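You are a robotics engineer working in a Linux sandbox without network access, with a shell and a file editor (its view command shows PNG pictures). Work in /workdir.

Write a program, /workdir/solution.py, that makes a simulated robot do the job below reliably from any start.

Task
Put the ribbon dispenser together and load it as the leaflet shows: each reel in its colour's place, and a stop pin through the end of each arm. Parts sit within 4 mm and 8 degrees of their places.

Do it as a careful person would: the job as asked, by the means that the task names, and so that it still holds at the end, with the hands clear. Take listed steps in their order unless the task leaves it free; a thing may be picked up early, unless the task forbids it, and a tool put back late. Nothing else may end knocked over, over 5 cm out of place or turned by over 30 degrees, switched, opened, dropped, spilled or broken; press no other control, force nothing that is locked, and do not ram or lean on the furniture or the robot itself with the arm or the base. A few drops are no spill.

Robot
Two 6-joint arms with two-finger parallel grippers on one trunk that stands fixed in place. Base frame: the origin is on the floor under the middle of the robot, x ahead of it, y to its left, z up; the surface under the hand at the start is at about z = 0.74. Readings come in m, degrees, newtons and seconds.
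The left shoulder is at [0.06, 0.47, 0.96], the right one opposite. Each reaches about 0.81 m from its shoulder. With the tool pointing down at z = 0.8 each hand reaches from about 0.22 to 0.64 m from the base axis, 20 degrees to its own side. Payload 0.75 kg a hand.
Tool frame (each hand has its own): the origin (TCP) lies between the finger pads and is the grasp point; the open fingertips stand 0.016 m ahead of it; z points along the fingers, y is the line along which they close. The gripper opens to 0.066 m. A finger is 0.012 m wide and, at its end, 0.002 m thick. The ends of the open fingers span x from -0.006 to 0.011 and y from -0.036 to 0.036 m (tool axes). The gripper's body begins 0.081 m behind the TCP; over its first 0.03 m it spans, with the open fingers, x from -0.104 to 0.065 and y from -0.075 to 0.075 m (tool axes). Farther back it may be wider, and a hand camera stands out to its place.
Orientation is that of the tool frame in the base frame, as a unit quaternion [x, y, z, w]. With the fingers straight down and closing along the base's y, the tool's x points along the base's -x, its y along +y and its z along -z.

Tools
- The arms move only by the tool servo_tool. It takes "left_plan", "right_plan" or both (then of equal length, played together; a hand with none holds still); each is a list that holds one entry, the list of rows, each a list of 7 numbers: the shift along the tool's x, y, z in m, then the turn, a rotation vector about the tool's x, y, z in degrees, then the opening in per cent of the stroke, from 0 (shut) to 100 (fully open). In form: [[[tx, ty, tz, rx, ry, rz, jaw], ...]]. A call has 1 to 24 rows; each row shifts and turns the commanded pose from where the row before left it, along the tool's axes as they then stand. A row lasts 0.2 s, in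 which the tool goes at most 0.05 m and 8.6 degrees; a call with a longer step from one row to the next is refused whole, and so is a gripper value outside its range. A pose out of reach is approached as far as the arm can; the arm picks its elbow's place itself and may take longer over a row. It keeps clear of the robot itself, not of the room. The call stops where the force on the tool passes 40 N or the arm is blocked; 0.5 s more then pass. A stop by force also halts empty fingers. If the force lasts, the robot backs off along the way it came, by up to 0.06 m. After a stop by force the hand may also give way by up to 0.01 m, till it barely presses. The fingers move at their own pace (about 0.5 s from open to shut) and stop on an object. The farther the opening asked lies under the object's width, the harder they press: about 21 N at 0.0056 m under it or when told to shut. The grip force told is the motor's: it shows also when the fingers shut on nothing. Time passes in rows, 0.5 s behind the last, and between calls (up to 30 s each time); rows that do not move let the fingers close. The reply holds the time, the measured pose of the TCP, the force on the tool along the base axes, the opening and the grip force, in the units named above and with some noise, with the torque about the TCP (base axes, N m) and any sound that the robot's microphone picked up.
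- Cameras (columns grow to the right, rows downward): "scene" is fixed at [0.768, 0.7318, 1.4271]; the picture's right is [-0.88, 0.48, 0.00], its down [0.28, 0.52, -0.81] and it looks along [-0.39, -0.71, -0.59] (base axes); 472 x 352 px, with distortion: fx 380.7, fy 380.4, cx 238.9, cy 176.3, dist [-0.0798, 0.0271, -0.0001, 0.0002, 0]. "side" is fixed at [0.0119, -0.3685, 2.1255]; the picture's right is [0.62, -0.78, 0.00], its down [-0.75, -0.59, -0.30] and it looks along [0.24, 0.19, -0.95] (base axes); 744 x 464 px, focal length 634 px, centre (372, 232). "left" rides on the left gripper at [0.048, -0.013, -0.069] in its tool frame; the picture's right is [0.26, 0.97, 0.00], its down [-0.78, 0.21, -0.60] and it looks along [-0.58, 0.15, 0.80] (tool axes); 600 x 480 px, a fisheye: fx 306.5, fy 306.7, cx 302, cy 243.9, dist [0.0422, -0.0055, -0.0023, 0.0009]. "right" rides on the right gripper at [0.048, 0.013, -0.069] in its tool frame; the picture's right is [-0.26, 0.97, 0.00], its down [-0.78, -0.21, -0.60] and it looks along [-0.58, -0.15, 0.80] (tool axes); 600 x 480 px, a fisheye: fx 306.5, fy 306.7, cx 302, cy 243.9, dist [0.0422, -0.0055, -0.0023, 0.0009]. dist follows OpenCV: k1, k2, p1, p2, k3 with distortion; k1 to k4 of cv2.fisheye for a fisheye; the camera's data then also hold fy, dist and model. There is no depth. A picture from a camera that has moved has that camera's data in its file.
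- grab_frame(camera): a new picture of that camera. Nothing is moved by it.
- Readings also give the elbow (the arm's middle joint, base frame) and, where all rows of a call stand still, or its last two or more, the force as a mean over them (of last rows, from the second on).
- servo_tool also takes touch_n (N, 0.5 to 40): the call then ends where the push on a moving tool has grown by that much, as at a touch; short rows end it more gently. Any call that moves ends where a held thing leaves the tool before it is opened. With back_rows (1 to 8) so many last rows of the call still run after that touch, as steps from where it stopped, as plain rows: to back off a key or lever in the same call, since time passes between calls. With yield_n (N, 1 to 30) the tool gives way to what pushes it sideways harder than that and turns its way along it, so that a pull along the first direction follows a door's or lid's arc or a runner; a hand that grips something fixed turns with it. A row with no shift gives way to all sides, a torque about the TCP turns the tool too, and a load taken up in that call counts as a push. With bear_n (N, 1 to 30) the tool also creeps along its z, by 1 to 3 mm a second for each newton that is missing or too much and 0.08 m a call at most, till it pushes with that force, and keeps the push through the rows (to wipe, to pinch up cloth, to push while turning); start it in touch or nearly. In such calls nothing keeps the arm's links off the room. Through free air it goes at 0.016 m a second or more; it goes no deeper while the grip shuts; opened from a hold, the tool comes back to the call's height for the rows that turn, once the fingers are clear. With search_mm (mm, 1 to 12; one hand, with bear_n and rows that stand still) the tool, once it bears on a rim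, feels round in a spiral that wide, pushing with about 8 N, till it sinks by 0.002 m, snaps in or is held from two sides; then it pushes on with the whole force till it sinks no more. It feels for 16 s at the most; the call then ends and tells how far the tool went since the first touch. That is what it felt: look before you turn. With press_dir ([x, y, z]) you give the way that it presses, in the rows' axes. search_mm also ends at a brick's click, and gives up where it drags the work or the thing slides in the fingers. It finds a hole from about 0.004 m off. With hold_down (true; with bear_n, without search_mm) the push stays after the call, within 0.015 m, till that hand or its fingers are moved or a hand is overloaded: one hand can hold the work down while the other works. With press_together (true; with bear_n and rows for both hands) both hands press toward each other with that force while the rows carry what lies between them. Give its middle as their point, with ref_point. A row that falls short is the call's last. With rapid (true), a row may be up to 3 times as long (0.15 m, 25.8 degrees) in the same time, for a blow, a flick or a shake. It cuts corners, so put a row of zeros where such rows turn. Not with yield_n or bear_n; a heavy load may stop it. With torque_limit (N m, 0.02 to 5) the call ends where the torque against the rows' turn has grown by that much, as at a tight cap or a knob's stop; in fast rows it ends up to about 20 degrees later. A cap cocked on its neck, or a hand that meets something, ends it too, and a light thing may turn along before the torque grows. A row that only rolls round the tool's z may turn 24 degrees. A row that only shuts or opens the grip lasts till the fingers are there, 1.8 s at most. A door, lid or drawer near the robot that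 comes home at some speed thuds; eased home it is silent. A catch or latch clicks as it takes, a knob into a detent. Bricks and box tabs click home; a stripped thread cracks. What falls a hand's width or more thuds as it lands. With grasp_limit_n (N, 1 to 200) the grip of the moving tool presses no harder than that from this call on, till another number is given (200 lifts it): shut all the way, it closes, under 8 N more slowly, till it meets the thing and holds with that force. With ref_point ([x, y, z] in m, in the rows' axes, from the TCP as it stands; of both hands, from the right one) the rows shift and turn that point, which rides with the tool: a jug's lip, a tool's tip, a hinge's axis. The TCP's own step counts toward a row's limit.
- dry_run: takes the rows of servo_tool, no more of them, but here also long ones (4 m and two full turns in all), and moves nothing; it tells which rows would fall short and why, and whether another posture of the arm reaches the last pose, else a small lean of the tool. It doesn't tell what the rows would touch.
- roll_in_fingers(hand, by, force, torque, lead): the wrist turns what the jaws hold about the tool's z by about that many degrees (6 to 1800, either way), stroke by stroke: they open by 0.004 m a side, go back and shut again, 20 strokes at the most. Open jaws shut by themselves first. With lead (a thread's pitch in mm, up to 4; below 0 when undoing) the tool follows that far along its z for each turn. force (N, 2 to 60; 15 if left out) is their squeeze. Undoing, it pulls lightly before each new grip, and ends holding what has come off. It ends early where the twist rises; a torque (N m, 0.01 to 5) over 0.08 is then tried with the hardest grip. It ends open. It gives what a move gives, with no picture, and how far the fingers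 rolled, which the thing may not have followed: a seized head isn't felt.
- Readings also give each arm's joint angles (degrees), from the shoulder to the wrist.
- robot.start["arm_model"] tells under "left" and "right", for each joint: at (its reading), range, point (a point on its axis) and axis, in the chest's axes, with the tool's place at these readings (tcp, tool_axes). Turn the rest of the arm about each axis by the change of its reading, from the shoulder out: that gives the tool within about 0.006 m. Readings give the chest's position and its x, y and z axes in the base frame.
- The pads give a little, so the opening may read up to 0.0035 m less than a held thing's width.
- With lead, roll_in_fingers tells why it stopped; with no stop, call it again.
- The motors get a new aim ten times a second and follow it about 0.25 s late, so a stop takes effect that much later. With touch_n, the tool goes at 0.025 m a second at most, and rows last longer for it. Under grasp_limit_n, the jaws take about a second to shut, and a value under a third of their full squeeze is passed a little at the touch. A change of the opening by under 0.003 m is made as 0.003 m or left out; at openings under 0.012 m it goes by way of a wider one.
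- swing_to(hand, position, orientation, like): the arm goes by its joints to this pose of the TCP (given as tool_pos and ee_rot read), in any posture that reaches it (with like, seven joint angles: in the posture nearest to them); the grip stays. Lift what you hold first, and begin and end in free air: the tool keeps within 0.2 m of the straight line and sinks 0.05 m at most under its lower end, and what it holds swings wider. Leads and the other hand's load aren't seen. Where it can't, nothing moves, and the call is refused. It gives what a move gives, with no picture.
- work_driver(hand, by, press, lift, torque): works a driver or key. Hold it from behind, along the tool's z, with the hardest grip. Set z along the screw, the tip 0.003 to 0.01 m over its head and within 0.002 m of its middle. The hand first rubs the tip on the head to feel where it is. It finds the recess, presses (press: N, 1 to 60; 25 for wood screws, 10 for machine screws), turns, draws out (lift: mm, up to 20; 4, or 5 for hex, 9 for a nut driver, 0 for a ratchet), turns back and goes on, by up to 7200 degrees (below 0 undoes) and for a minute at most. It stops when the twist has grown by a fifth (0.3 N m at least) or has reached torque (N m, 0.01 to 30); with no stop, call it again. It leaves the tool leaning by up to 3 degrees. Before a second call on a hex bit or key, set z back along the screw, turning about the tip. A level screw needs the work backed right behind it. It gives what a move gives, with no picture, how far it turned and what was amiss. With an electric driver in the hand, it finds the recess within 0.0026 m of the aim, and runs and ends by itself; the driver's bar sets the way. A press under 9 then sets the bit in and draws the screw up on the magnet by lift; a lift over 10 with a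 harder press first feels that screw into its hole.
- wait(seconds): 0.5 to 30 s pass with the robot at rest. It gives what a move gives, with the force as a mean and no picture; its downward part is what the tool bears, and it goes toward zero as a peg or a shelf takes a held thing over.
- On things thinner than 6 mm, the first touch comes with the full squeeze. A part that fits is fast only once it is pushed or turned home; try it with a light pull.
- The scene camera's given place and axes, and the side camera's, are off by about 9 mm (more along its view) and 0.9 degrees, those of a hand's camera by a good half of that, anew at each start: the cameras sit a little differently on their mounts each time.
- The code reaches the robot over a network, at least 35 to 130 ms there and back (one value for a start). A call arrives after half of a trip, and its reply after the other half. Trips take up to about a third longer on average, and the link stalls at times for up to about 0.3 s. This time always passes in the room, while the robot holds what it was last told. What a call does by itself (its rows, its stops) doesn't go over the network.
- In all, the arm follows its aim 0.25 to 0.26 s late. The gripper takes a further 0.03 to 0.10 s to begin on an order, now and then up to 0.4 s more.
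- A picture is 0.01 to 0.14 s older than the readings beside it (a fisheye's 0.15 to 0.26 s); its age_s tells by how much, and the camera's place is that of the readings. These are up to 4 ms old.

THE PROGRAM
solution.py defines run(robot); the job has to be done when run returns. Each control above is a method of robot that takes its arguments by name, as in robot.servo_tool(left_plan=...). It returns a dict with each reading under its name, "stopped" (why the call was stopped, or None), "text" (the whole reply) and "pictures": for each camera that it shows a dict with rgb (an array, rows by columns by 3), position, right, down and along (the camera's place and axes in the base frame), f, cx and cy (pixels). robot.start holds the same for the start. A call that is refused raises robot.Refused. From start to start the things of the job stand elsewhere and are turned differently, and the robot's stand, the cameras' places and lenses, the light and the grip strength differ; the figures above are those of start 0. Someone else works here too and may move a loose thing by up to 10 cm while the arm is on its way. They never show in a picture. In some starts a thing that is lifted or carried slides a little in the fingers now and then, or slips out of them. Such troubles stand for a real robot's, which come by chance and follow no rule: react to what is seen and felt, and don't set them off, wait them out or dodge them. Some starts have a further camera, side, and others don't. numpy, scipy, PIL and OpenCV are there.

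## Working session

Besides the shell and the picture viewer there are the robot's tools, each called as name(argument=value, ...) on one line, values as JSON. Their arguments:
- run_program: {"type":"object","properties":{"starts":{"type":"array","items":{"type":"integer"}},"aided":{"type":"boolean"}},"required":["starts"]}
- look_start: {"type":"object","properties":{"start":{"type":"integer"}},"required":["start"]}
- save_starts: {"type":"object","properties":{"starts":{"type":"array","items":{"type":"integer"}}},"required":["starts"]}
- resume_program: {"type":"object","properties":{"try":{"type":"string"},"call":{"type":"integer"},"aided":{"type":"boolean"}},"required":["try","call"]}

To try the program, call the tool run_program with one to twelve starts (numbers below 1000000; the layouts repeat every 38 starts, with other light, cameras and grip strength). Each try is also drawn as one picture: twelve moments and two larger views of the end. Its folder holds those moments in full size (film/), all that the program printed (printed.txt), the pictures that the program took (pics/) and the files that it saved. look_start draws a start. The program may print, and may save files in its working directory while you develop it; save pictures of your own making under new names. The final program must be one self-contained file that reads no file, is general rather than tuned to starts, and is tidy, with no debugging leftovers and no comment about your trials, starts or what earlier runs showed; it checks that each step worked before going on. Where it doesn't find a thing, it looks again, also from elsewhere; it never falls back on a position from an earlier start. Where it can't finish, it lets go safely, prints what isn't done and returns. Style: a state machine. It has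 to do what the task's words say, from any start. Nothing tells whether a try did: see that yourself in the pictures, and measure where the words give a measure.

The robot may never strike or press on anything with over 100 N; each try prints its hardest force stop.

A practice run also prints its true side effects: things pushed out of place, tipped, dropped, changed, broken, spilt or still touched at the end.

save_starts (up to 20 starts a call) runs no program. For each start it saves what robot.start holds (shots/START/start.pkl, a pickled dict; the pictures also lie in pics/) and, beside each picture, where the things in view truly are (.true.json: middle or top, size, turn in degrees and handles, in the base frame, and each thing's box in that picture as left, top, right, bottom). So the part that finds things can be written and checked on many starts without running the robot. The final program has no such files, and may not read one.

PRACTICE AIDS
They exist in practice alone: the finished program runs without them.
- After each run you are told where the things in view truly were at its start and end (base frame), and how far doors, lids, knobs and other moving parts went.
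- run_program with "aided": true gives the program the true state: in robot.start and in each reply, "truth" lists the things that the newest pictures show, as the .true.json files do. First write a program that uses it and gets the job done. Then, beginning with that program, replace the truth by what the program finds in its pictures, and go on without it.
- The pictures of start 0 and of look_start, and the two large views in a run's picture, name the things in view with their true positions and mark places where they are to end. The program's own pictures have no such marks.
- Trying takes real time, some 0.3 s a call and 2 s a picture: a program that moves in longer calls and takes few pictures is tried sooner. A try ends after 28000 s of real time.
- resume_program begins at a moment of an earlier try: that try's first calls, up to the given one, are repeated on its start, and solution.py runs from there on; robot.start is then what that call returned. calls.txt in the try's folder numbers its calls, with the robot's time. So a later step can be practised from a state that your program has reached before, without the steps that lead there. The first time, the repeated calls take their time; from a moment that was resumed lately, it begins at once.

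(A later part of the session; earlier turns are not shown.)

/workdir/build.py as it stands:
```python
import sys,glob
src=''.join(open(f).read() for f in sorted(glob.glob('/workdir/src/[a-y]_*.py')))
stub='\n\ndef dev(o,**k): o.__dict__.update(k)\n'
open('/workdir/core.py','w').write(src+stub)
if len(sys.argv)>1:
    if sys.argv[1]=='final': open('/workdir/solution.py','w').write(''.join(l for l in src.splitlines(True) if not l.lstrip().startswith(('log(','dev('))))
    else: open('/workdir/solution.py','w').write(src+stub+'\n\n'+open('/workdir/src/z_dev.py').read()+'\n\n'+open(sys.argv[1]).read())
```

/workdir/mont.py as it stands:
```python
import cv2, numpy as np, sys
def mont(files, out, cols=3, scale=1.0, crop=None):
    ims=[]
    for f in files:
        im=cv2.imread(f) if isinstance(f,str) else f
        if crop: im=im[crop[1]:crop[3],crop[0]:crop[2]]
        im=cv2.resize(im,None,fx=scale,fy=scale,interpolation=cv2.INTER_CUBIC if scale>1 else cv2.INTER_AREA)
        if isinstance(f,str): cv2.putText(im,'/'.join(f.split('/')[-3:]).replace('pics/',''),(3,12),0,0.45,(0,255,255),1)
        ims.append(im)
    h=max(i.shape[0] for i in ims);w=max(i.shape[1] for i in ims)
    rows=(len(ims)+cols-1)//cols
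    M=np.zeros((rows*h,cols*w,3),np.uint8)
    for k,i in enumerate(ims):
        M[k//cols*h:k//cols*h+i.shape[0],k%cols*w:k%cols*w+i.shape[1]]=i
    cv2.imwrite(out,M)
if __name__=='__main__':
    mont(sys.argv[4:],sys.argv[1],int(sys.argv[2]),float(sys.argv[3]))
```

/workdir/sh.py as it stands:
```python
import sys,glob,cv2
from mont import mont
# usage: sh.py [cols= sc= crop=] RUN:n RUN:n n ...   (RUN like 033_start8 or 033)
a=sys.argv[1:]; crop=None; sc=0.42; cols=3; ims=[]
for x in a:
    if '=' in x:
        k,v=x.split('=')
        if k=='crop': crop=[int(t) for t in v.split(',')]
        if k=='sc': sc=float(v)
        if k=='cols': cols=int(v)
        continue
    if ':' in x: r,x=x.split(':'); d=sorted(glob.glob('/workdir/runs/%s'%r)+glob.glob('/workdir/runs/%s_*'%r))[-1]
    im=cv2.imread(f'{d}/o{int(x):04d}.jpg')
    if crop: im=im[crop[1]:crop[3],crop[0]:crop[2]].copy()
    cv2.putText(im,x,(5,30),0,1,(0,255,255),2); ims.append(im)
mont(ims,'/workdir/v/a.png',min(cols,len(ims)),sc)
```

```bash
cd /workdir && cat endpics.py && python3 endpics.py 079_start2036 079_start2037 079_start2044 && grep -h "TROUBLE" runs/079_*/log.txt; grep -h "in hand .* pin" runs/079_*/log.txt | head -50
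```

```text
import sys,glob,cv2,numpy as np
rows=[]
for run in sys.argv[1:]:
    d=glob.glob(f'/workdir/runs/{run}')[0]
    fs=sorted(f for f in glob.glob(d+'/pics/*.png') if f.endswith(('left.png','right.png')))
    fs.sort(key=lambda f:int(f.split('/')[-1].split('_')[0]))
    ims=[cv2.imread(f)[::-1,::-1][70:400,110:490].copy() for f in fs[-4:]]
    cv2.putText(ims[0],run[4:],(4,18),0,0.6,(0,255,255),2)
    rows.append(np.hstack(ims))
cv2.imwrite('/workdir/v/a.png',np.vstack(rows))
TROUBLE thread_reel 0 the upright does not show where it should be
TROUBLE thread_reel 0 the upright does not show where it should be
TROUBLE thread_reel 7 the green does not show where it should be
in hand first pin [-0.87 -0.38  0.32 -0.11 -0.36  0.  ] 0.0106
in hand second pin [ 0.81 -0.2   2.46 -0.02 -0.92  0.  ] 0.0112
in hand third pin [ 1.37 -0.27  2.21  0.1  -0.61  0.  ] 0.0112
in hand fourth pin [ 0.08 -0.17  2.08  0.07 -0.22  0.  ] 0.0109
in hand first pin [-1.52 -0.26 -0.7   0.81  1.15 -0.  ] 0.0112
in hand second pin [ 0.64 -0.42  2.51  0.16 -0.09  0.  ] 0.0109
in hand third pin [ 1.62 -0.43  0.96  0.21 -0.2   0.  ] 0.0112
in hand fourth pin [-1.11 -0.29  0.79  0.18  1.33  0.  ] 0.0112
in hand first pin [-1.21 -0.22  1.13  0.3  -0.51 -0.  ] 0.0108
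in hand second pin [ 0.88 -0.33  1.81 -0.27 -0.44  0.  ] 0.0113
in hand third pin [-1.29 -0.2   1.12  0.69  0.16  0.  ] 0.0108
in hand fourth pin [ 1.25 -0.35  1.57 -0.08  1.1   0.  ] 0.011
in hand first pin [-0.55 -0.18  0.7   0.64  0.32  0.  ] 0.0111
in hand second pin [-0.65 -0.39  2.25  0.13  0.34 -0.  ] 0.0111
in hand third pin [-0.25 -0.29  1.38  0.25 -0.6  -0.  ] 0.0111
in hand fourth pin [-0.78 -0.28  1.33  0.16 -0.6   0.  ] 0.0111
in hand first pin [ 0.49 -0.27  1.86 -0.06 -0.15 -0.  ] 0.0112
in hand second pin [ 0.75 -0.29  2.24  0.1  -0.57 -0.  ] 0.0112
in hand third pin [ 0.69 -0.24  1.97  0.17  0.1   0.  ] 0.0112
in hand fourth pin [-0.61 -0.31  2.14 -0.35  0.3  -0.  ] 0.0112
in hand first pin [-0.2  -0.56  0.86 -1.17 -0.8  -0.  ] 0.011
in hand second pin [-0.19 -0.22  1.41  0.09  1.09  0.  ] 0.011
in hand third pin [-0.41 -0.01  0.5   1.36 -0.02  0.  ] 0.011
in hand fourth pin [-1.66 -0.35 -2.12 -0.41  5.84 -0.  ] 0.011
in hand first pin [-2.36 -0.47  1.74 -0.01  0.19  0.  ] 0.0109
in hand second pin [ 2.06 -0.36  3.33  0.12  0.02  0.  ] 0.0112
in hand third pin [ 0.15 -0.38  1.44  0.39  0.39  0.  ] 0.0112
in hand fourth pin [-0.75 -0.36  2.71  0.35  0.16  0.  ] 0.0109
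in hand first pin [-2.02 -0.41 -0.58 -0.84  1.87  0.  ] 0.011
in hand second pin [-0.08 -0.17  0.34  0.14 -0.77  0.  ] 0.011
in hand third pin [-0.8  -0.21  0.39  0.58 -0.77  0.  ] 0.011
in hand fourth pin [ 1.22 -0.25  2.14  0.38 -1.2  -0.  ] 0.011
in hand first pin [-1.45 -0.54  0.08 -1.31  2.27 -0.  ] 0.0111
in hand second pin [ 2.12 -0.29  2.4   0.05 -3.48  0.  ] 0.0108
in hand third pin [ 0.77 -0.14  2.65  0.27 -0.6   0.  ] 0.0111
in hand fourth pin [-0.88 -0.24  2.7   0.25 -0.27 -0.  ] 0.0111
in hand first pin [-3.39 -0.16  0.77  0.6   2.39 -0.  ] 0.0111
in hand second pin [-0.86 -0.18  1.41  0.57  0.08  0.  ] 0.0109
in hand third pin [-1.74  0.01  0.06  1.51  1.26 -0.  ] 0.0111
in hand fourth pin [ 0.01 -0.32  0.96 -0.31 -1.31  0.  ] 0.0111
in hand first pin [-0.72 -0.29  0.67 -0.11 -0.32  0.  ] 0.0112
in hand second pin [-0.84 -0.19  0.77  0.65  1.24  0.  ] 0.0112
in hand third pin [-0.4  -0.39  0.49 -0.6  -0.29  0.  ] 0.0112
in hand fourth pin [-1.07 -0.29  1.13  0.2  -1.04 -0.  ] 0.0112
in hand first pin [-0.61 -0.37  0.79 -0.1   0.08 -0.  ] 0.0111
in hand second pin [-0.07 -0.4   2.28 -0.18  1.12 -0.  ] 0.0108
in hand third pin [ 0.63 -0.38  0.68 -0.45  0.33 -0.  ] 0.0111
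in hand fourth pin [ 0.74 -0.31  2.28  0.33 -1.27 -0.  ] 0.0111
```

View /workdir/v/a.png

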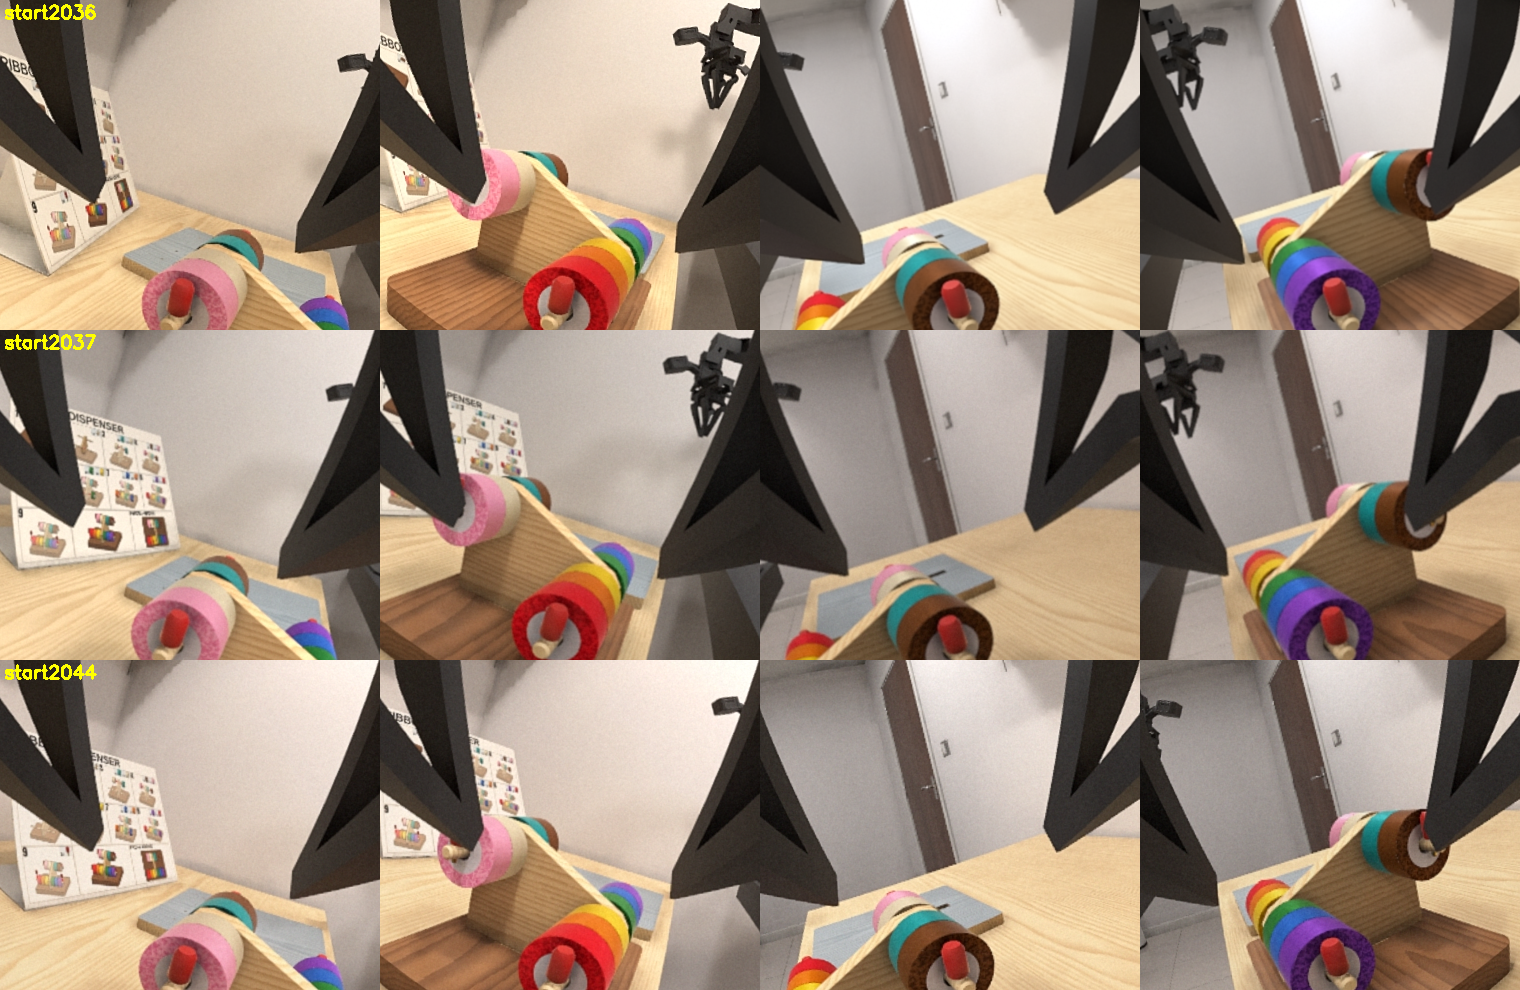

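```bash
cd /workdir && grep -n "TROUBLE" runs/079_start2037/log.txt runs/079_start2039/log.txt; n=$(grep -n "TROUBLE" runs/079_start2037/log.txt | head -1 | cut -d: -f1); sed -n "$((n-14)),$((n+50))p" runs/079_start2037/log.txt | cut -c1-200; echo; n=$(grep -n "TROUBLE" runs/079_start2039/log.txt | head -1 | cut -d: -f1); sed -n "$((n-24)),$((n+20))p" runs/079_start2039/log.txt | cut -c1-200
```

```text
runs/079_start2037/log.txt:95:TROUBLE thread_reel 0 the upright does not show where it should be
runs/079_start2037/log.txt:103:TROUBLE thread_reel 0 the upright does not show where it should be
runs/079_start2039/log.txt:395:TROUBLE thread_reel 7 the green does not show where it should be
   [94] 184.3 servo l n=24  p=[0.3157, 0.4356, 0.8417] F=[0.8, 0.7, 2.6] w=0.066  
   [95] 185.2 servo l n=2  p=[0.3151, 0.4354, 0.8364] F=[0.4, 0.7, 2.1] w=0.066  
  view 97 l cream:0.99/24/11 red:0.88/14/2 yellow:0.76/21/2 blue:0.78/7/0 pink:1.00/3/0
   [98] 187.8 servo l n=3  p=[0.3191, 0.436, 0.8085] F=[-3.5, 0.1, 1.9] w=0.066  
   [99] 189.4 servo l n=5  p=[0.3149, 0.435, 0.7861] F=[-1.4, -0.1, 1.8] w=0.066  
   [100] 190.4 servo l n=2  p=[0.3173, 0.4356, 0.7867] F=[-0.2, 0.0, -2.8] w=0.066  
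    trim [-1.31 -1.53 -1.16  0.13 -0.28 -0.01] -> [ 0.42 -0.66  0.67 -0.16  0.39 -0.07]
   [101] 191.9 servo l n=1 {'grasp_limit_n': 200} p=[0.3182, 0.4352, 0.787] F=[-0.6, 0.6, -0.4] w=0.0524  
   [102] 193.8 servo l n=7  p=[0.3187, 0.4351, 0.827] F=[-0.5, 0.0, -3.6] w=0.0524  
in hand cream [ 0.94 -0.2  -0.81 -1.36 -0.99 -0.  ] 0.0524
STATE thread_reel 0 at call 105, t=196.4, cpu=33
  view 104 l cream:1.00/24/1 red:0.76/21/1 yellow:0.91/12/1 blue:1.00/4/2
   [106] 201.8 servo l n=24  p=[0.4021, 0.1531, 0.9417] F=[-3.0, 1.6, 1.8] w=0.0524  
   [107] 203.2 servo l n=4  p=[0.405, 0.1373, 0.9479] F=[-4.7, 2.7, 1.1] w=0.0524  
TROUBLE thread_reel 0 the upright does not show where it should be
STATE search 0 at call 110, t=205.8, cpu=33
  view 109 l cream:1.00/24/1 foot:0.69/3/0 foot:1.00/3/4 foot:1.00/3/1 upright:0.36/30/4 foot:0.69/3/0 upright:0.36/30/4 purple:0.87/3/2
   [111] 213.0 servo r n=24  p=[0.3852, -0.0066, 0.959] F=[-4.6, -7.5, -1.2] w=0.066  
STATE thread_reel 0 at call 114, t=215.5, cpu=35
  view 113 r foot:0.99/14/2 foot:1.00/12/0 cream:0.70/26/19 upright:0.64/28/3 purple:0.83/20/2 brown:0.74/31/2 blue:0.79/5/8 pink:0.83/26/11 red:0.82/30/1
   [115] 221.0 servo r n=24  p=[0.2465, -0.4154, 1.0477] F=[2.8, 1.8, 2.2] w=0.066  
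   [116] 222.0 servo l n=2  p=[0.4041, 0.1354, 0.9482] F=[0.7, -0.4, 1.8] w=0.0524  
TROUBLE thread_reel 0 the upright does not show where it should be
STATE search 0 at call 119, t=224.4, cpu=36
  view 118 l cream:0.97/24/0 foot:0.86/3/7 foot:0.92/3/3 upright:0.35/31/6 foot:0.86/3/7 upright:0.35/31/6 purple:0.83/4/4
   [120] 230.3 servo r n=19  p=[0.3783, -0.0261, 0.9652] F=[-4.3, -5.7, -0.7] w=0.066  
STATE thread_reel 0 at call 123, t=232.8, cpu=38
  view 122 r foot:0.92/15/8 foot:0.96/15/1 cream:0.77/17/11 upright:0.81/47/3 brown:0.83/6/5
   [124] 237.3 servo r n=19  p=[0.2447, -0.4146, 1.0483] F=[3.4, 1.1, 1.7] w=0.066  
   [125] 238.3 servo l n=2  p=[0.4063, 0.1352, 0.9487] F=[-4.4, 1.1, 0.9] w=0.0524  
  view 127 l cream:1.00/24/0 foot:1.00/3/1 upright:0.83/30/5 foot:1.00/3/0 purple:0.67/5/0
   [128] 241.8 servo l n=8  p=[0.4155, 0.1295, 0.8799] F=[-3.1, 2.4, 2.1] w=0.0524  
   [129] 243.9 servo l n=8  p=[0.4149, 0.115, 0.88] F=[-3.6, 3.0, 1.9] w=0.0524  
    lined [-1.29  0.04 -0.49] [-1.96  0.59 -0.27]
  view 131 l cream:1.00/24/0 foot:0.76/11/5 foot:0.87/11/2 upright:0.73/27/0
   [132] 247.7 servo l n=9  p=[0.4135, 0.1136, 0.8792] F=[-4.4, 3.6, 2.0] w=0.0524  
    lined [0.38 1.84 0.3 ] [-2.02  0.93 -0.14]
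  view 134 l cream:0.97/24/0 foot:0.80/9/0 foot:0.96/9/1 upright:0.68/26/2
   [135] 250.7 servo l n=5  p=[0.4139, 0.1057, 0.879] F=[-3.8, 1.7, 1.1] w=0.0524  
tried [ 0.48  0.13 -6.75 -0.12 -0.01  0.14]
  view 137 l cream:0.97/24/0 foot:0.98/9/0 upright:0.65/23/2
   [138] 255.3 servo l n=13  p=[0.4171, 0.0424, 0.8797] F=[-5.9, 4.9, 2.1] w=0.0524  
  view 140 l cream:0.85/20/0 foot:1.00/2/0 upright:0.87/19/1 foot:1.00/2/0
   [141] 257.7 servo l n=1 {'grasp_limit_n': 200} p=[0.418, 0.0415, 0.8796] F=[-1.4, 1.3, 2.5] w=0.066  
   [142] 259.9 servo l n=8  p=[0.4152, 0.0789, 0.8992] F=[5.3, -3.0, -3.6] w=0.066  
STATE push_reel 0 at call 145, t=262.4, cpu=40
home? 21.5 22.6
STATE take_reel 1 at call 146, t=263.5, cpu=40
  view 144 l foot:0.92/2/0 upright:0.90/23/2 cream:0.89/20/3 foot:0.92/2/1
   [147] 269.1 servo l n=24  p=[0.2671, 0.3348, 1.032] F=[3.6, -1.5, 1.6] w=0.066  
   [148] 271.3 servo l n=8  p=[0.2356, 0.4154, 1.0486] F=[3.6, -0.6, 1.4] w=0.066  
   [149] 274.5 servo r n=13  p=[0.339, -0.2747, 0.8273] F=[-4.1, -3.9, 1.1] w=0.066  
  view 151 r teal:1.00/24/10 brown:0.69/23/1 orange:0.82/30/9 green:0.80/24/3 third pin:0.89/17/3
   [152] 277.0 servo r n=3  p=[0.3375, -0.2755, 0.799] F=[-0.4, -1.4, 1.5] w=0.066  
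   [153] 278.5 servo r n=5  p=[0.34, -0.276, 0.7787] F=[-2.9, -1.9, 2.3] w=0.066  
   [154] 280.0 servo r n=1 {'grasp_limit_n': 200} p=[0.3403, -0.2758, 0.7787] F=[-2.9, -1.6, 1.3] w=0.0522  
   [155] 282.0 servo r n=7  p=[0.3414, -0.2738, 0.8176] F=[0.7, 0.0, -4.5] w=0.0522  
in hand teal [ 1.04  0.25  0.19  1.73 -0.49 -0.  ] 0.0522
STATE thread_reel 1 at call 158, t=284.5, cpu=41
  view 157 r teal:0.97/24/1 purple:0.87/7/1 brown:0.67/13/1 orange:0.80/31/2 green:0.84/26/1 third pin:0.91/6/6
   [159] 290.0 servo r n=24  p=[0.4076, -0.1177, 0.9367] F=[4.9, 3.1, -2.0] w=0.0522  
   [160] 291.0 servo r n=2  p=[0.4104, -0.1173, 0.938] F=[5.1, 2.8, -2.7] w=0.0522  
  view 162 r teal:0.93/24/1 foot:1.00/3/1 upright:0.83/32/3 foot:1.00/3/0
   [163] 294.5 servo r n=7  p=[0.4129, -0.1127, 0.869] F=[-2.5, -3.0, 2.1] w=0.0522  
   [164] 296.6 servo r n=8  p=[0.4128, -0.0993, 0.8677] F=[-3.8, -2.3, 1.6] w=0.0522  

   [408] 619.4 servo r n=3  p=[0.3909, -0.3749, 0.8059] F=[0.7, 0.8, 1.7] w=0.0655  
   [409] 620.9 servo r n=5  p=[0.3896, -0.3727, 0.7841] F=[1.2, 0.1, 2.1] w=0.0655  
   [410] 621.9 servo r n=1 {'grasp_limit_n': 200} p=[0.3891, -0.3725, 0.7834] F=[-1.1, -0.9, 3.5] w=0.0526  
   [411] 623.8 servo r n=7  p=[0.3908, -0.3712, 0.8233] F=[0.1, 0.7, -3.5] w=0.0526  
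in hand green [ 0.38  0.15  0.89  0.83 -0.16 -0.  ] 0.0526
STATE thread_reel 7 at call 414, t=626.3, cpu=61
  view 413 r green:0.96/24/0 orange:0.84/26/1 third pin:1.00/11/2
   [415] 631.8 servo r n=24  p=[0.2915, -0.1584, 0.8823] F=[5.0, 2.0, -2.6] w=0.0526  
   [416] 634.4 servo r n=10  p=[0.2901, -0.1439, 0.8909] F=[3.4, 2.2, -2.6] w=0.0526  
  view 418 r green:0.92/24/1 foot:0.68/15/6 foot:0.70/15/2 foot:0.73/15/1 upright:0.75/38/2 second pin:0.74/16/1 brown:0.65/22/2 teal:0.57/5/0
   [419] 638.2 servo r n=7  p=[0.2932, -0.136, 0.8242] F=[-2.3, -2.1, 1.8] w=0.0526  
   [420] 640.3 servo r n=8  p=[0.2958, -0.1223, 0.8237] F=[-1.6, -1.1, 2.2] w=0.0526  
    lined [-2.37  1.36  1.09] [-2.07 -0.36  1.25]
  view 422 r green:0.93/24/1 foot:0.82/12/1 upright:0.91/7/0 purple:1.00/5/3
   [423] 644.0 servo r n=9  p=[0.2929, -0.1212, 0.8248] F=[-2.6, -2.0, 2.3] w=0.0526  
    lined [-0.27 -0.1   0.64] [-1.75 -0.16  1.21]
  view 425 r green:0.89/24/0 foot:0.84/12/2 upright:0.95/7/1 purple:1.00/5/2
   [426] 647.2 servo r n=6  p=[0.2937, -0.11, 0.8244] F=[-2.0, -2.2, 1.6] w=0.0526  
tried [ 0.12  0.59 -7.99  0.06  0.29 -0.18]
  view 428 r green:0.99/24/0 foot:0.94/13/0 upright:0.96/7/0
   [429] 651.8 servo r n=13  p=[0.2929, -0.0454, 0.8233] F=[-3.0, -3.9, 3.1] w=0.0526  
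  view 431 r green:0.91/19/0 foot:0.95/10/1 upright:0.75/20/14
   [432] 654.3 servo r n=1 {'grasp_limit_n': 200} p=[0.2934, -0.0454, 0.8214] F=[-2.9, -3.4, 0.9] w=0.0655  
   [433] 656.5 servo r n=8  p=[0.2946, -0.0844, 0.8379] F=[3.1, 3.2, -4.0] w=0.0655  
TROUBLE thread_reel 7 the green does not show where it should be
STATE search 7 at call 436, t=659.3, cpu=65
  view 435 r foot:0.89/13/10 upright:0.51/21/27 green:0.19/21/1 green:0.19/21/1 upright:0.53/22/28
   [437] 665.1 servo r n=24  p=[0.3046, -0.1875, 0.9459] F=[-3.6, -2.7, -0.4] w=0.0655  
   [438] 669.0 servo r n=17  p=[0.3031, -0.0522, 0.958] F=[-3.3, -7.2, -1.9] w=0.0655  
STATE push_reel 7 at call 441, t=671.8, cpu=66
home? 21.5 42.7
  view 440 r green:0.84/18/13 foot:0.98/16/1 second pin:0.83/21/4 brown:0.53/11/1 green:0.88/18/0 teal:0.59/6/1 cream:0.96/10/5 yellow:0.96/11/1 pink:1.00/12/7 first pin:0.76/11/1 upright:0.83/25/2 bl
   [442] 679.0 servo r n=24  p=[0.275, -0.1463, 0.8959] F=[-3.3, -2.7, 0.2] w=0.0655  
   [443] 681.5 servo r n=10  p=[0.2911, -0.0896, 0.8228] F=[-2.4, -3.2, 2.7] w=0.0655  
   [444] 682.5 servo r n=1 {'grasp_limit_n': 200} p=[0.2923, -0.0877, 0.8241] F=[-0.9, -1.3, 2.5] w=0.0256  
   [445] 685.4 servo r n=12  p=[0.2905, -0.044, 0.8196] F=[-2.6, -5.2, 0.9] w=0.0256  
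   [446] 687.2 servo r n=6  p=[0.2916, -0.0729, 0.8195] F=[2.7, 3.8, -3.3] w=0.0256  
STATE push_reel 7 at call 449, t=690.2, cpu=68
home? 21.5 21.8
STATE take_reel 8 at call 450, t=691.2, cpu=68
  view 448 r foot:0.64/13/1 foot:0.64/13/1 foot:0.64/13/0 upright:0.81/23/2 green:0.81/14/1
   [451] 698.2 servo r n=24  p=[0.3065, -0.3722, 0.833] F=[-0.8, 1.1, -3.2] w=0.0655  
   [452] 698.9 servo r n=1  p=[0.3066, -0.3736, 0.8334] F=[0.2, 0.7, -2.4] w=0.0655  
  view 454 r orange:1.00/24/5
   [455] 701.3 servo r n=3  p=[0.304, -0.3743, 0.8049] F=[1.4, -0.9, 2.5] w=0.0655  
```

```bash
cd /workdir && python3 sh.py cols=2 sc=0.6 079_start2037:109 079_start2037:118 079_start2037:127 079_start2039:435
```

```text
(no output)
```

View /workdir/v/a.png

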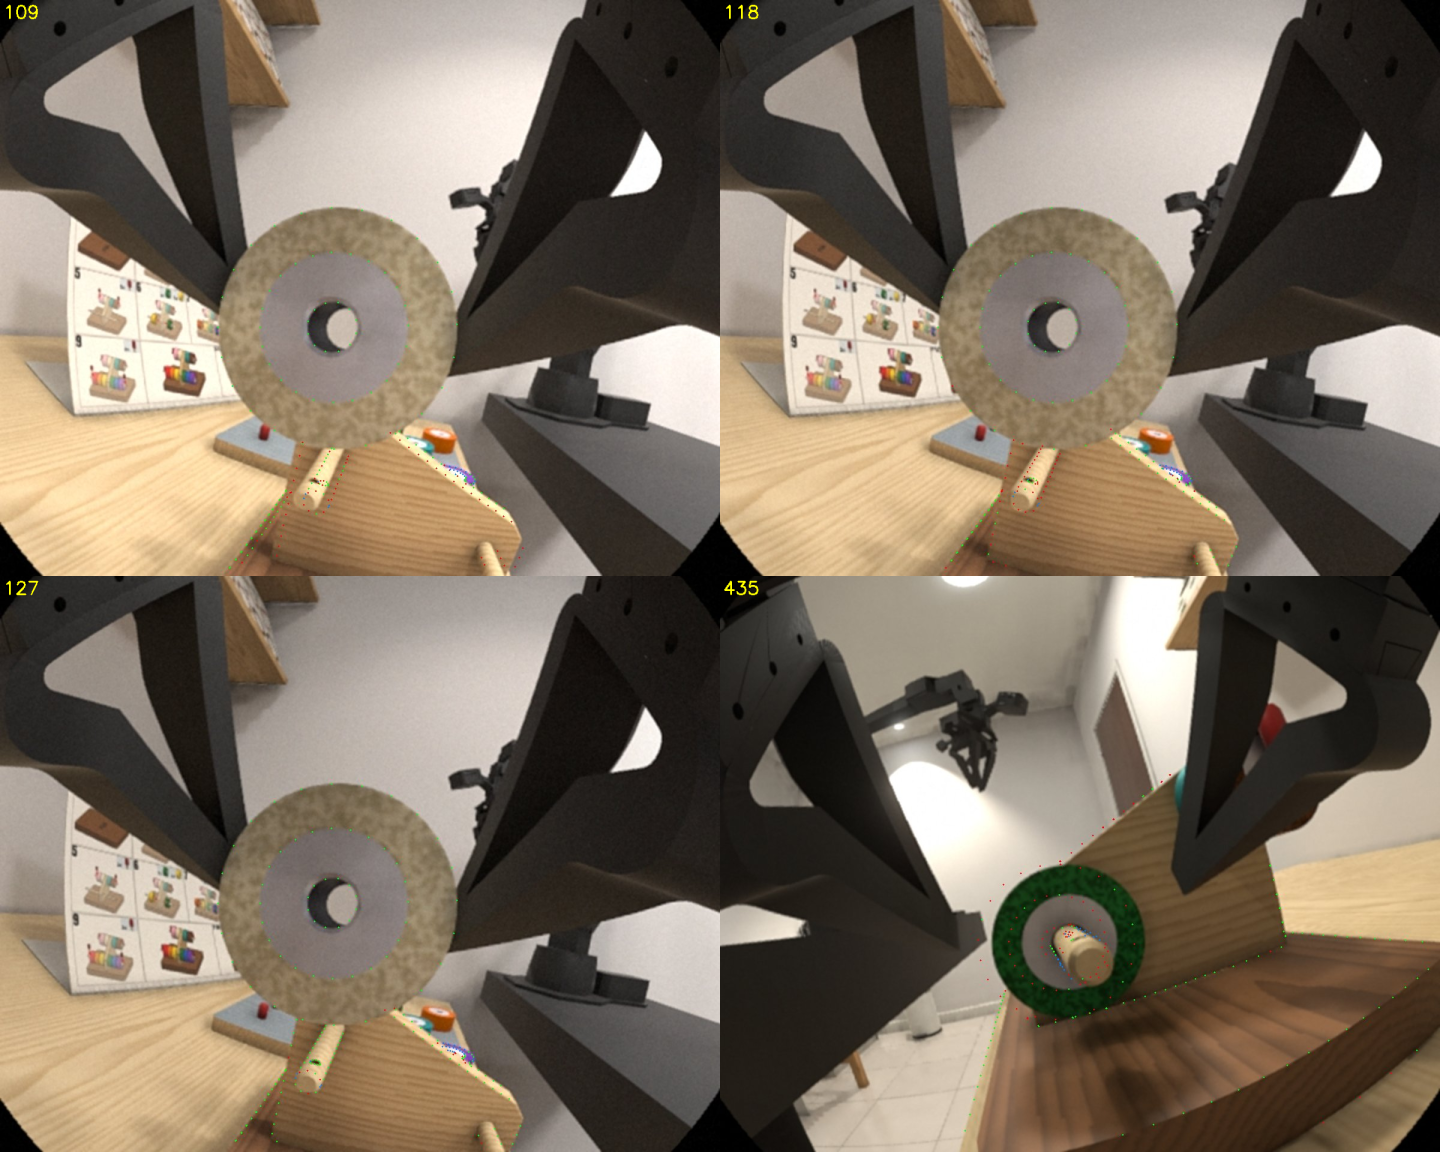

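```bash
cd /workdir && rm -rf /tmp/src_079 && cp -r src /tmp/src_079 && python3 build.py final && python3 -c "import solution" && awk 'length>120' solution.py; grep -n "log(\|tp(\|dev(" solution.py; wc solution.py; python3 -m pyflakes solution.py 2>&1 | head; sed -n 1,420p solution.py
```

```text
898:        shades = np.log(chart.rgb / whites.get(view.hand, 255)).transpose(2, 0, 1)
928:        red, green, blue = np.log((cv2.blur(view.rgb, (3, 3)) + 1.0) / white).transpose(2, 0, 1)
  2427  14420 117905 solution.py
python3.13: No module named pyflakes
"""Put the ribbon dispenser together and load it as its leaflet shows.

The hand cameras fit the known outlines of the parts. A Kalman filter keeps the place of every part and
learns the errors of both arms from the same fits. A state machine works through the leaflet's steps.
Lengths are in metres and angles in radians; a pose is a 4 x 4 matrix.
"""
import copy
import itertools
from collections import Counter, deque

import cv2
import numpy as np
from scipy import ndimage
from scipy.spatial import ConvexHull
from scipy.spatial.distance import cdist
from scipy.spatial.transform import Rotation

rad, deg, norm = np.radians, np.degrees, np.linalg.norm
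X, Y, Z = np.eye(3)
MM = 0.001


# ---------------------------------------------------------------- geometry

def unit(v):
    v = np.asarray(v, float)
    return v / (norm(v, axis=-1, keepdims=True) + 1e-15)


def turn(vector):
    """The pose that turns by a rotation vector."""
    T = np.eye(4)
    T[:3, :3] = cv2.Rodrigues(np.asarray(vector, float))[0]
    return T


def shift(vector):
    T = np.eye(4)
    T[:3, 3] = vector
    return T


def nudge(twist):
    """The pose that shifts by the first three numbers and turns by the last three."""
    T = turn(twist[3:])
    T[:3, 3] = twist[:3]
    return T


def twist_of(T):
    return np.r_[T[:3, 3], Rotation.from_matrix(T[:3, :3]).as_rotvec()]


def inverse(T):
    out = np.eye(4)
    out[:3, :3] = T[:3, :3].T
    out[:3, 3] = -T[:3, 3] @ T[:3, :3]
    return out


def apply(T, points):
    return np.asarray(points) @ T[:3, :3].T + T[:3, 3]


def adjoint(T):
    """Carries a twist from the frame T into the frame that T is given in."""
    R, (x, y, z) = T[:3, :3], T[:3, 3]
    out = np.zeros((6, 6))
    out[:3, :3] = out[3:, 3:] = R
    out[:3, 3:] = np.array([[0, -z, y], [z, 0, -x], [-y, x, 0]]) @ R
    return out


def frame(position, z, y):
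    """The pose at a position with this z axis and a y axis as near to the given one as can be."""
    z = unit(z)
    y = unit(y - z * (z @ y))
    T = shift(position)
    T[:3, :3] = np.c_[np.cross(y, z), y, z]
    return T


def standing(x, y, z, yaw=0.0):
    return shift([x, y, z]) @ turn(Z * yaw)


def yaw_of(T):
    return np.arctan2(T[1, 0], T[0, 0])


def heading(angle):
    return np.array([np.cos(angle), np.sin(angle), 0.0])


def bearing(way):
    return np.arctan2(way[1], way[0])


def wrap(angle, period=2 * np.pi):
    return (angle + period / 2) % period - period / 2


def angle_between(a, b):
    return np.arccos(np.clip(unit(a) @ unit(b), -1, 1))


def line(A, B, step, turn_step=rad(6)):
    """Poses on the straight way from A (left out) to B."""
    way, spin = B[:3, 3] - A[:3, 3], twist_of(inverse(A) @ B)[3:]
    n = int(max(1, np.ceil(norm(way) / step), np.ceil(norm(spin) / turn_step)))
    return [shift(way * k / n) @ A @ turn(spin * k / n) for k in range(1, n + 1)]


def spread(mm, degrees):
    """The covariance of a pose from deviations along and about its axes."""
    return np.diag(np.r_[np.ones(3) * mm * MM, np.ones(3) * rad(degrees)] ** 2)


# ---------------------------------------------------------------- the robot's build

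SIDE = {'left': 1, 'right': -1}
OTHER = {'left': 'right', 'right': 'left'}
SHOULDER = {hand: np.array([0.06, 0.47 * s, 0.96]) for hand, s in SIDE.items()}
UPPER_ARM, FOREARM, HAND_LENGTH = np.array([0.05955, 0.0, 0.3]), 0.3, 0.1997
JOINT_AXES = (Z, Y, Y, Z, Y, Z)
JOINT_LOW, JOINT_HIGH = rad([-175, -104, 22, -175, 6, -175]), rad([175, 70, 178, 175, 126, 175])
STROKE = 0.066
CAMERA_MOUNT = {hand: frame([0.0478, -0.0127 * s, -0.0695], [-0.5767, 0.1527 * s, 0.8026],
                            np.array([-0.7759, 0.2054 * s, -0.5965])) for hand, s in SIDE.items()}


def links(hand, q):
    """The frames of the six joints and of the tool at the joint angles q."""
    steps = (SHOULDER[hand], 0 * Z, UPPER_ARM, FOREARM * Z, 0 * Z, 0 * Z)
    frames, T = [], np.eye(4)
    for step, axis, angle in zip(steps, JOINT_AXES, q):
        T = T @ shift(step) @ turn(axis * angle)
        frames.append(T)
    return frames + [T @ shift(HAND_LENGTH * Z)]


def forward(hand, q):
    return links(hand, q)[-1]


def jacobian(hand, q):
    """The tool's twist, in its own axes, for a unit turn of each joint."""
    *joints, tool = links(hand, q)
    back = inverse(tool)
    return np.array([adjoint(back @ T)[:, 3:] @ axis for T, axis in zip(joints, JOINT_AXES)]).T


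def leeway(q):
    """How far the joints are from their limits, from a stretched elbow and from a straight wrist."""
    return min((q - JOINT_LOW).min(), (JOINT_HIGH - q).min())


def solve(hand, T):
    """The joint angles (elbow up, wrist bent forward) that give the tool pose T, or None."""
    wrist = T[:3, 3] - HAND_LENGTH * T[:3, 2] - SHOULDER[hand]
    upper, crook = norm(UPPER_ARM), np.arctan2(UPPER_ARM[0], UPPER_ARM[2])
    cosine = (wrist @ wrist - upper ** 2 - FOREARM ** 2) / (2 * upper * FOREARM)
    if abs(cosine) > 1:
        return None
    bend = np.arccos(cosine)
    waist = np.arctan2(wrist[1], wrist[0])
    lean = (np.arctan2(np.hypot(*wrist[:2]), wrist[2]) - crook
            - np.arctan2(FOREARM * np.sin(bend), upper + FOREARM * np.cos(bend)))
    M = (turn(Z * waist) @ turn(Y * (lean + bend + crook)))[:3, :3].T @ T[:3, :3]
    return np.array([waist, lean, bend + crook, np.arctan2(M[1, 2], M[0, 2]), np.arccos(np.clip(M[2, 2], -1, 1)),
                     np.arctan2(M[2, 1], -M[2, 0])])


def read_joints(reply, hand):
    """An arm's joint angles from a reply, refined by the tool's pose, which is told more finely."""
    s, told = SIDE[hand], rad(reply[hand + '_joint angles'])
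    q = np.array([-s * told[0], told[1], told[3], -s * told[4], told[5], -s * told[6]])
    T = shift(reply[hand + '_tool_pos'])
    T[:3, :3] = Rotation.from_quat(reply[hand + '_ee_rot']).as_matrix()
    scale = np.repeat([10.0, 0.8], 3)
    J = jacobian(hand, q) * scale[:, None]
    return q + np.linalg.solve(J.T @ J + np.eye(6), J.T @ (scale * twist_of(inverse(forward(hand, q)) @ T)))


def finger_corners(width, side, heights):
    """Corners of a finger's cross-sections at some distances from its tip, in the tool frame."""
    corners = []
    for h in heights:
        inner, outer = width / 2 + 0.05 * h, width / 2 + min(0.0025 + 0.42 * h, 0.028)
        corners += [[x, side * y, 0.016 - h] for y in (inner, outer)
                    for x in (max(-0.001 - 0.36 * h, -0.026), min(0.009 + 0.25 * h, 0.026))]
    return np.array(corners)


def hand_balls(width):
    """Balls (x, y, z, radius) in the tool frame that stand for the fingers, the gripper and its cameras."""
    fingers = np.vstack([finger_corners(width, s, (0, 0.008, 0.018, 0.03, 0.042, 0.054, 0.066, 0.08)) for s in (1, -1)])
    fingers = np.vstack([fingers * [share, 1, 1] for share in (1, 0.35)])
    body = [[x, y, -0.093, 0.013] for x in (-0.013, 0.013) for y in np.linspace(-0.063, 0.063, 7)]
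    body += [[0.052, y, -0.082, 0.018] for y in (-0.012, 0.012)] + [[0.035, 0, -0.11, 0.022]]
    body += [[-0.082, 0, -0.123, 0.029], [-0.045, 0, -0.125, 0.024], [0, 0, -0.135, 0.042], [0, 0, -0.19, 0.04]]
    return np.vstack([np.c_[fingers, np.zeros(len(fingers))], body])


def arm_balls(hand, q):
    """Balls in the base frame that stand for the forearm."""
    elbow, wrist = (T[:3, 3] for T in links(hand, q)[2:4])
    return np.c_[np.linspace(elbow, wrist, 8), np.full(8, 0.038)]


def carry(T, balls):
    return np.c_[apply(T, balls[:, :3]), balls[:, 3]]


# ---------------------------------------------------------------- the parts' shapes

TABLE, BOARD_TOP, FOOT_TOP, SLOT_DEPTH = 0.740, 0.758, 0.768, 0.014
REEL_RADIUS, HUB_RADIUS, BORE_RADIUS, REEL_WIDTH = 0.027, 0.0165, 0.00545, 0.025
PIN_RADIUS, PIN_HEAD, SHAFT_RADIUS, PIN_SHAFT = 0.006, 0.018, 0.002, 0.014
PLATE_HALF, TENON_DEPTH, ROD_RADIUS = 0.009, 0.020, 0.005
PLATE_OUTLINE = np.array([[72, 0], [72, 100], [66, 108.5], [56, 111.5], [36, 109], [-66, 60.5], [-72, 52],
                          [-72, 0]]) * MM
# Each of the upright's two rods: its y and z, and how far its holes and its ends lie from the plate's middle.
RODS = {'upper': (0.050, 0.088, 0.068, 0.078), 'lower': (-0.050, 0.043, 0.0935, 0.1035)}


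def edge(points, tangents, face, other_face):
    """Samples of an edge: point, tangent, the normals of the two faces that meet there, and a weight."""
    n = len(points)
    columns = [np.broadcast_to(np.asarray(c, float), (n, 3)) for c in (points, tangents, face, other_face)]
    return np.c_[np.hstack(columns), np.full(n, min(1.0, 4.0 / n))]


def straight(a, b, n, face, other_face):
    return edge(np.linspace(a, b, n), unit(np.subtract(b, a)), face, other_face)


def spokes(axis, n):
    u = unit(np.cross(axis, [0.3, 0.5, 0.81]))
    angles = np.linspace(0, 2 * np.pi, n, endpoint=False)[:, None]
    return np.cos(angles) * u + np.sin(angles) * np.cross(axis, u)


def ring(centre, axis, radius, n, rim=False):
    """A circle on the face whose normal is axis: a mark on that face, or the rim of a cylinder."""
    out = spokes(axis, n)
    samples = edge(centre + radius * out, np.cross(axis, out), axis, out if rim else axis)
    samples[:, 12] *= 2
    return samples


def flanks(a, b, radius, n, eye):
    """The two lines that bound a cylinder as it is seen from eye."""
    axis = unit(b - a)
    toward = eye - a - axis * (axis @ (eye - a))
    near = min(radius / (norm(toward) + 1e-9), 1.0)
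    if near > 0.9:
        return []
    normals = [near * unit(toward) + s * np.sqrt(1 - near ** 2) * np.cross(axis, unit(toward)) for s in (1, -1)]
    return [straight(a + radius * m, b + radius * m, n, unit(eye - a), -unit(eye - a)) for m in normals]


def solid(points):
    """The planes (outward normal, offset) of the convex hull of some points."""
    return np.unique(ConvexHull(points).equations.round(6) + 0.0, axis=0)


def box(low, high):
    return np.array(list(itertools.product(*zip(low, high))))


def cylinder(a, b, radius):
    rim = radius * spokes(unit(np.subtract(b, a)), 16)
    return np.vstack([a + rim, b + rim])


class Shape:
    """A part's convex pieces, and the edges that it shows to an eye given in the part's own frame."""
    round = False

    def __init__(self, *pieces):
        self.corners = np.vstack(pieces)
        self.solids = [solid(piece) for piece in pieces]
        self.radius = norm(self.corners, axis=1).max()
        self.balls = np.c_[self.corners, np.zeros(len(self.corners))]

    def edges(self, eye):
        return []

    def resting(self, T):
        """The pose T, raised or lowered till the part touches the level z = 0."""
        return shift(-apply(T, self.corners)[:, 2].min() * Z) @ T

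    def nearest(self, T, other):
        """Of the poses in which the part looks as it does at T, the one nearest to another pose."""
        return frame(T[:3, 3], T[:3, 2], other[:3, 1]) if self.round else T


class Slab(Shape):
    """A board or the foot, with its origin in the middle of its top. The foot's slot runs along y."""

    def __init__(self, half_x, half_y, height, slot=False):
        super().__init__(box([-half_x, -half_y, -height], [half_x, half_y, 0]))
        self.half = np.array([half_x, half_y])
        self.lines = []
        for out, along in ((X, Y), (-X, Y), (Y, X), (-Y, X)):
            middle, reach = out * np.r_[self.half, 0], along * np.r_[self.half - 0.018, 0]
            self.lines.append(straight(middle - reach, middle + reach, 20, Z, out))
            self.lines.append(straight(middle - reach - height * Z, middle + reach - height * Z, 10, -Z, out))
            if slot:
                middle, reach = out * [0.0091, 0.030, 0], along * [0.005, 0.025, 0]
                self.lines.append(straight(middle - reach, middle + reach, 10 if out[0] else 4, Z, Z))

    def edges(self, eye):
        return self.lines

    def nearest(self, T, other):
        return T if T[:3, 0] @ other[:3, 0] > 0 else T @ turn(np.pi * Z)


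class Upright(Shape):
    """Origin at the root of the tenon; x along the rods, to the right as seen from the front; z up."""
    girth = 2 * PLATE_HALF

    def __init__(self):
        plate = np.array([[x, y, z] for x in (-PLATE_HALF, PLATE_HALF) for y, z in PLATE_OUTLINE])
        super().__init__(plate, box([-PLATE_HALF, -0.03, -TENON_DEPTH], [PLATE_HALF, 0.03, 0]),
                         *(cylinder([-end, y, z], [end, y, z], ROD_RADIUS) for y, z, _, end in RODS.values()))
        self.lines = []
        for s in (1, -1):
            for a, b, n, out in (((72, 5), (72, 94), 12, Y), ((-72, 5), (-72, 47), 7, -Y),
                                 ((-58, 64.5), (32, 107.5), 16, unit([0, -0.477, 1])),
                                 ((35, 0), (68, 0), 5, -Z), ((-35, 0), (-68, 0), 5, -Z),
                                 ((30, -4), (30, -16), 3, Y), ((-30, -4), (-30, -16), 3, -Y),
                                 ((-25, -20), (25, -20), 7, -Z)):
                ends = [np.r_[s * PLATE_HALF, np.array(p) * MM] for p in (a, b)]
                self.lines.append(straight(*ends, n, s * X, out))

    def edges(self, eye):
        found = list(self.lines)
        for (y, z, hole, end), s in itertools.product(RODS.values(), (1, -1)):
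            tip = np.array([s * end, y, z])
            found += flanks(np.array([s * 0.014, y, z]), tip - s * 0.003 * X, ROD_RADIUS, 12, eye)
            if norm(eye - tip) < 0.2:
                found.append(ring(tip - s * MM * X, s * X, ROD_RADIUS, 10))
                out = spokes(Z, 10)
                rim = 0.0021 * out + [s * hole, 0, 0]
                rim[:, 2] = np.sqrt(ROD_RADIUS ** 2 - rim[:, 1] ** 2)
                up = unit(rim * [0, 1, 1])
                found.append(edge(rim + [0, y, z], np.cross(up, out), up, up))
        return found


class Reel(Shape):
    """Origin in its middle, z along its bore."""
    round, girth = True, 2 * REEL_RADIUS

    def __init__(self):
        super().__init__(cylinder(-REEL_WIDTH / 2 * Z, REEL_WIDTH / 2 * Z, REEL_RADIUS))
        self.lines = [ring(s * REEL_WIDTH / 2 * Z, s * Z, radius, n, radius == REEL_RADIUS) for s in (1, -1)
                      for radius, n in ((BORE_RADIUS, 12), (HUB_RADIUS, 24), (REEL_RADIUS, 24))]

    def edges(self, eye):
        return self.lines + flanks(-0.009 * Z, 0.009 * Z, REEL_RADIUS, 4, eye)


class Pin(Shape):
    """Origin under the head, z from the shaft to the head."""
    round, girth = True, 2 * PIN_RADIUS

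    def __init__(self):
        head = np.vstack([cylinder(0 * Z, (PIN_HEAD - 0.0015) * Z, PIN_RADIUS), PIN_HEAD * Z + 0.0045 * spokes(Z, 16)])
        super().__init__(head, cylinder(-PIN_SHAFT * Z, 0 * Z, SHAFT_RADIUS))
        self.lines = [ring(PIN_HEAD * Z, Z, 0.0045, 16), ring(0 * Z, -Z, PIN_RADIUS, 20, True),
                      ring(-PIN_SHAFT * Z, -Z, SHAFT_RADIUS, 12, True)]

    def edges(self, eye):
        return (self.lines + flanks(0.001 * Z, (PIN_HEAD - 0.003) * Z, PIN_RADIUS, 6, eye)
                + flanks(-(PIN_SHAFT - 0.002) * Z, -0.002 * Z, SHAFT_RADIUS, 6, eye))


class Fingers(Shape):
    """Both fingers at some opening, in the tool frame, with the edges that the hand's own camera sees."""

    def __init__(self, width):
        super().__init__(*(finger_corners(width, s, (0, 0.03, 0.06, 0.095)) for s in (1, -1)))
        self.lines = []
        for s in (1, -1):
            near, far = np.array([0.0091, s * width / 2, 0.015]), np.array([-0.0005, s * width / 2, 0.015])
            outer = near + s * 0.0025 * Y
            for a, way, n in ((near, far - near, 5), (far, 0.04 * np.array([-0.3527, s * 0.0968, -1]), 14),
                              (outer, 0.03 * np.array([0.205, s * 0.4172, -1]), 14)):
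                margin = 0.2 if n == 5 else 0.08
                self.lines.append(straight(a + margin * way, a + (1 - margin) * way, n, X - Z, Z - X))

    def edges(self, eye):
        return self.lines


FOOT, BOARD = Slab(0.105, 0.090, 0.028, slot=True), Slab(0.150, 0.120, 0.018)
UPRIGHT, REEL, PIN = Upright(), Reel(), Pin()
TRUNK = solid(box([-0.3, -0.7, 0], [0.18, 0.7, 0.84]))


# ---------------------------------------------------------------- pictures

class View:
    """A picture from a hand's fisheye camera, with that arm's joint angles and opening."""

    def __init__(self, picture, hand, joints, width):
        self.hand, self.joints, self.width = hand, joints, width
        self.rgb = picture['rgb']
        self.lab = cv2.cvtColor(self.rgb.astype(np.float32) / 255, cv2.COLOR_RGB2Lab)
        self.centre = np.float32([picture['cx'], picture['cy']])
        self.focal, self.lens = np.float32([picture['f'], picture['fy']]), np.float32([*picture['dist'][::-1], 1])
        self.size = np.array(self.rgb.shape[1::-1])
        self.ridges = {}

    def project(self, points):
        """Pixels of points given in the camera's frame."""
```

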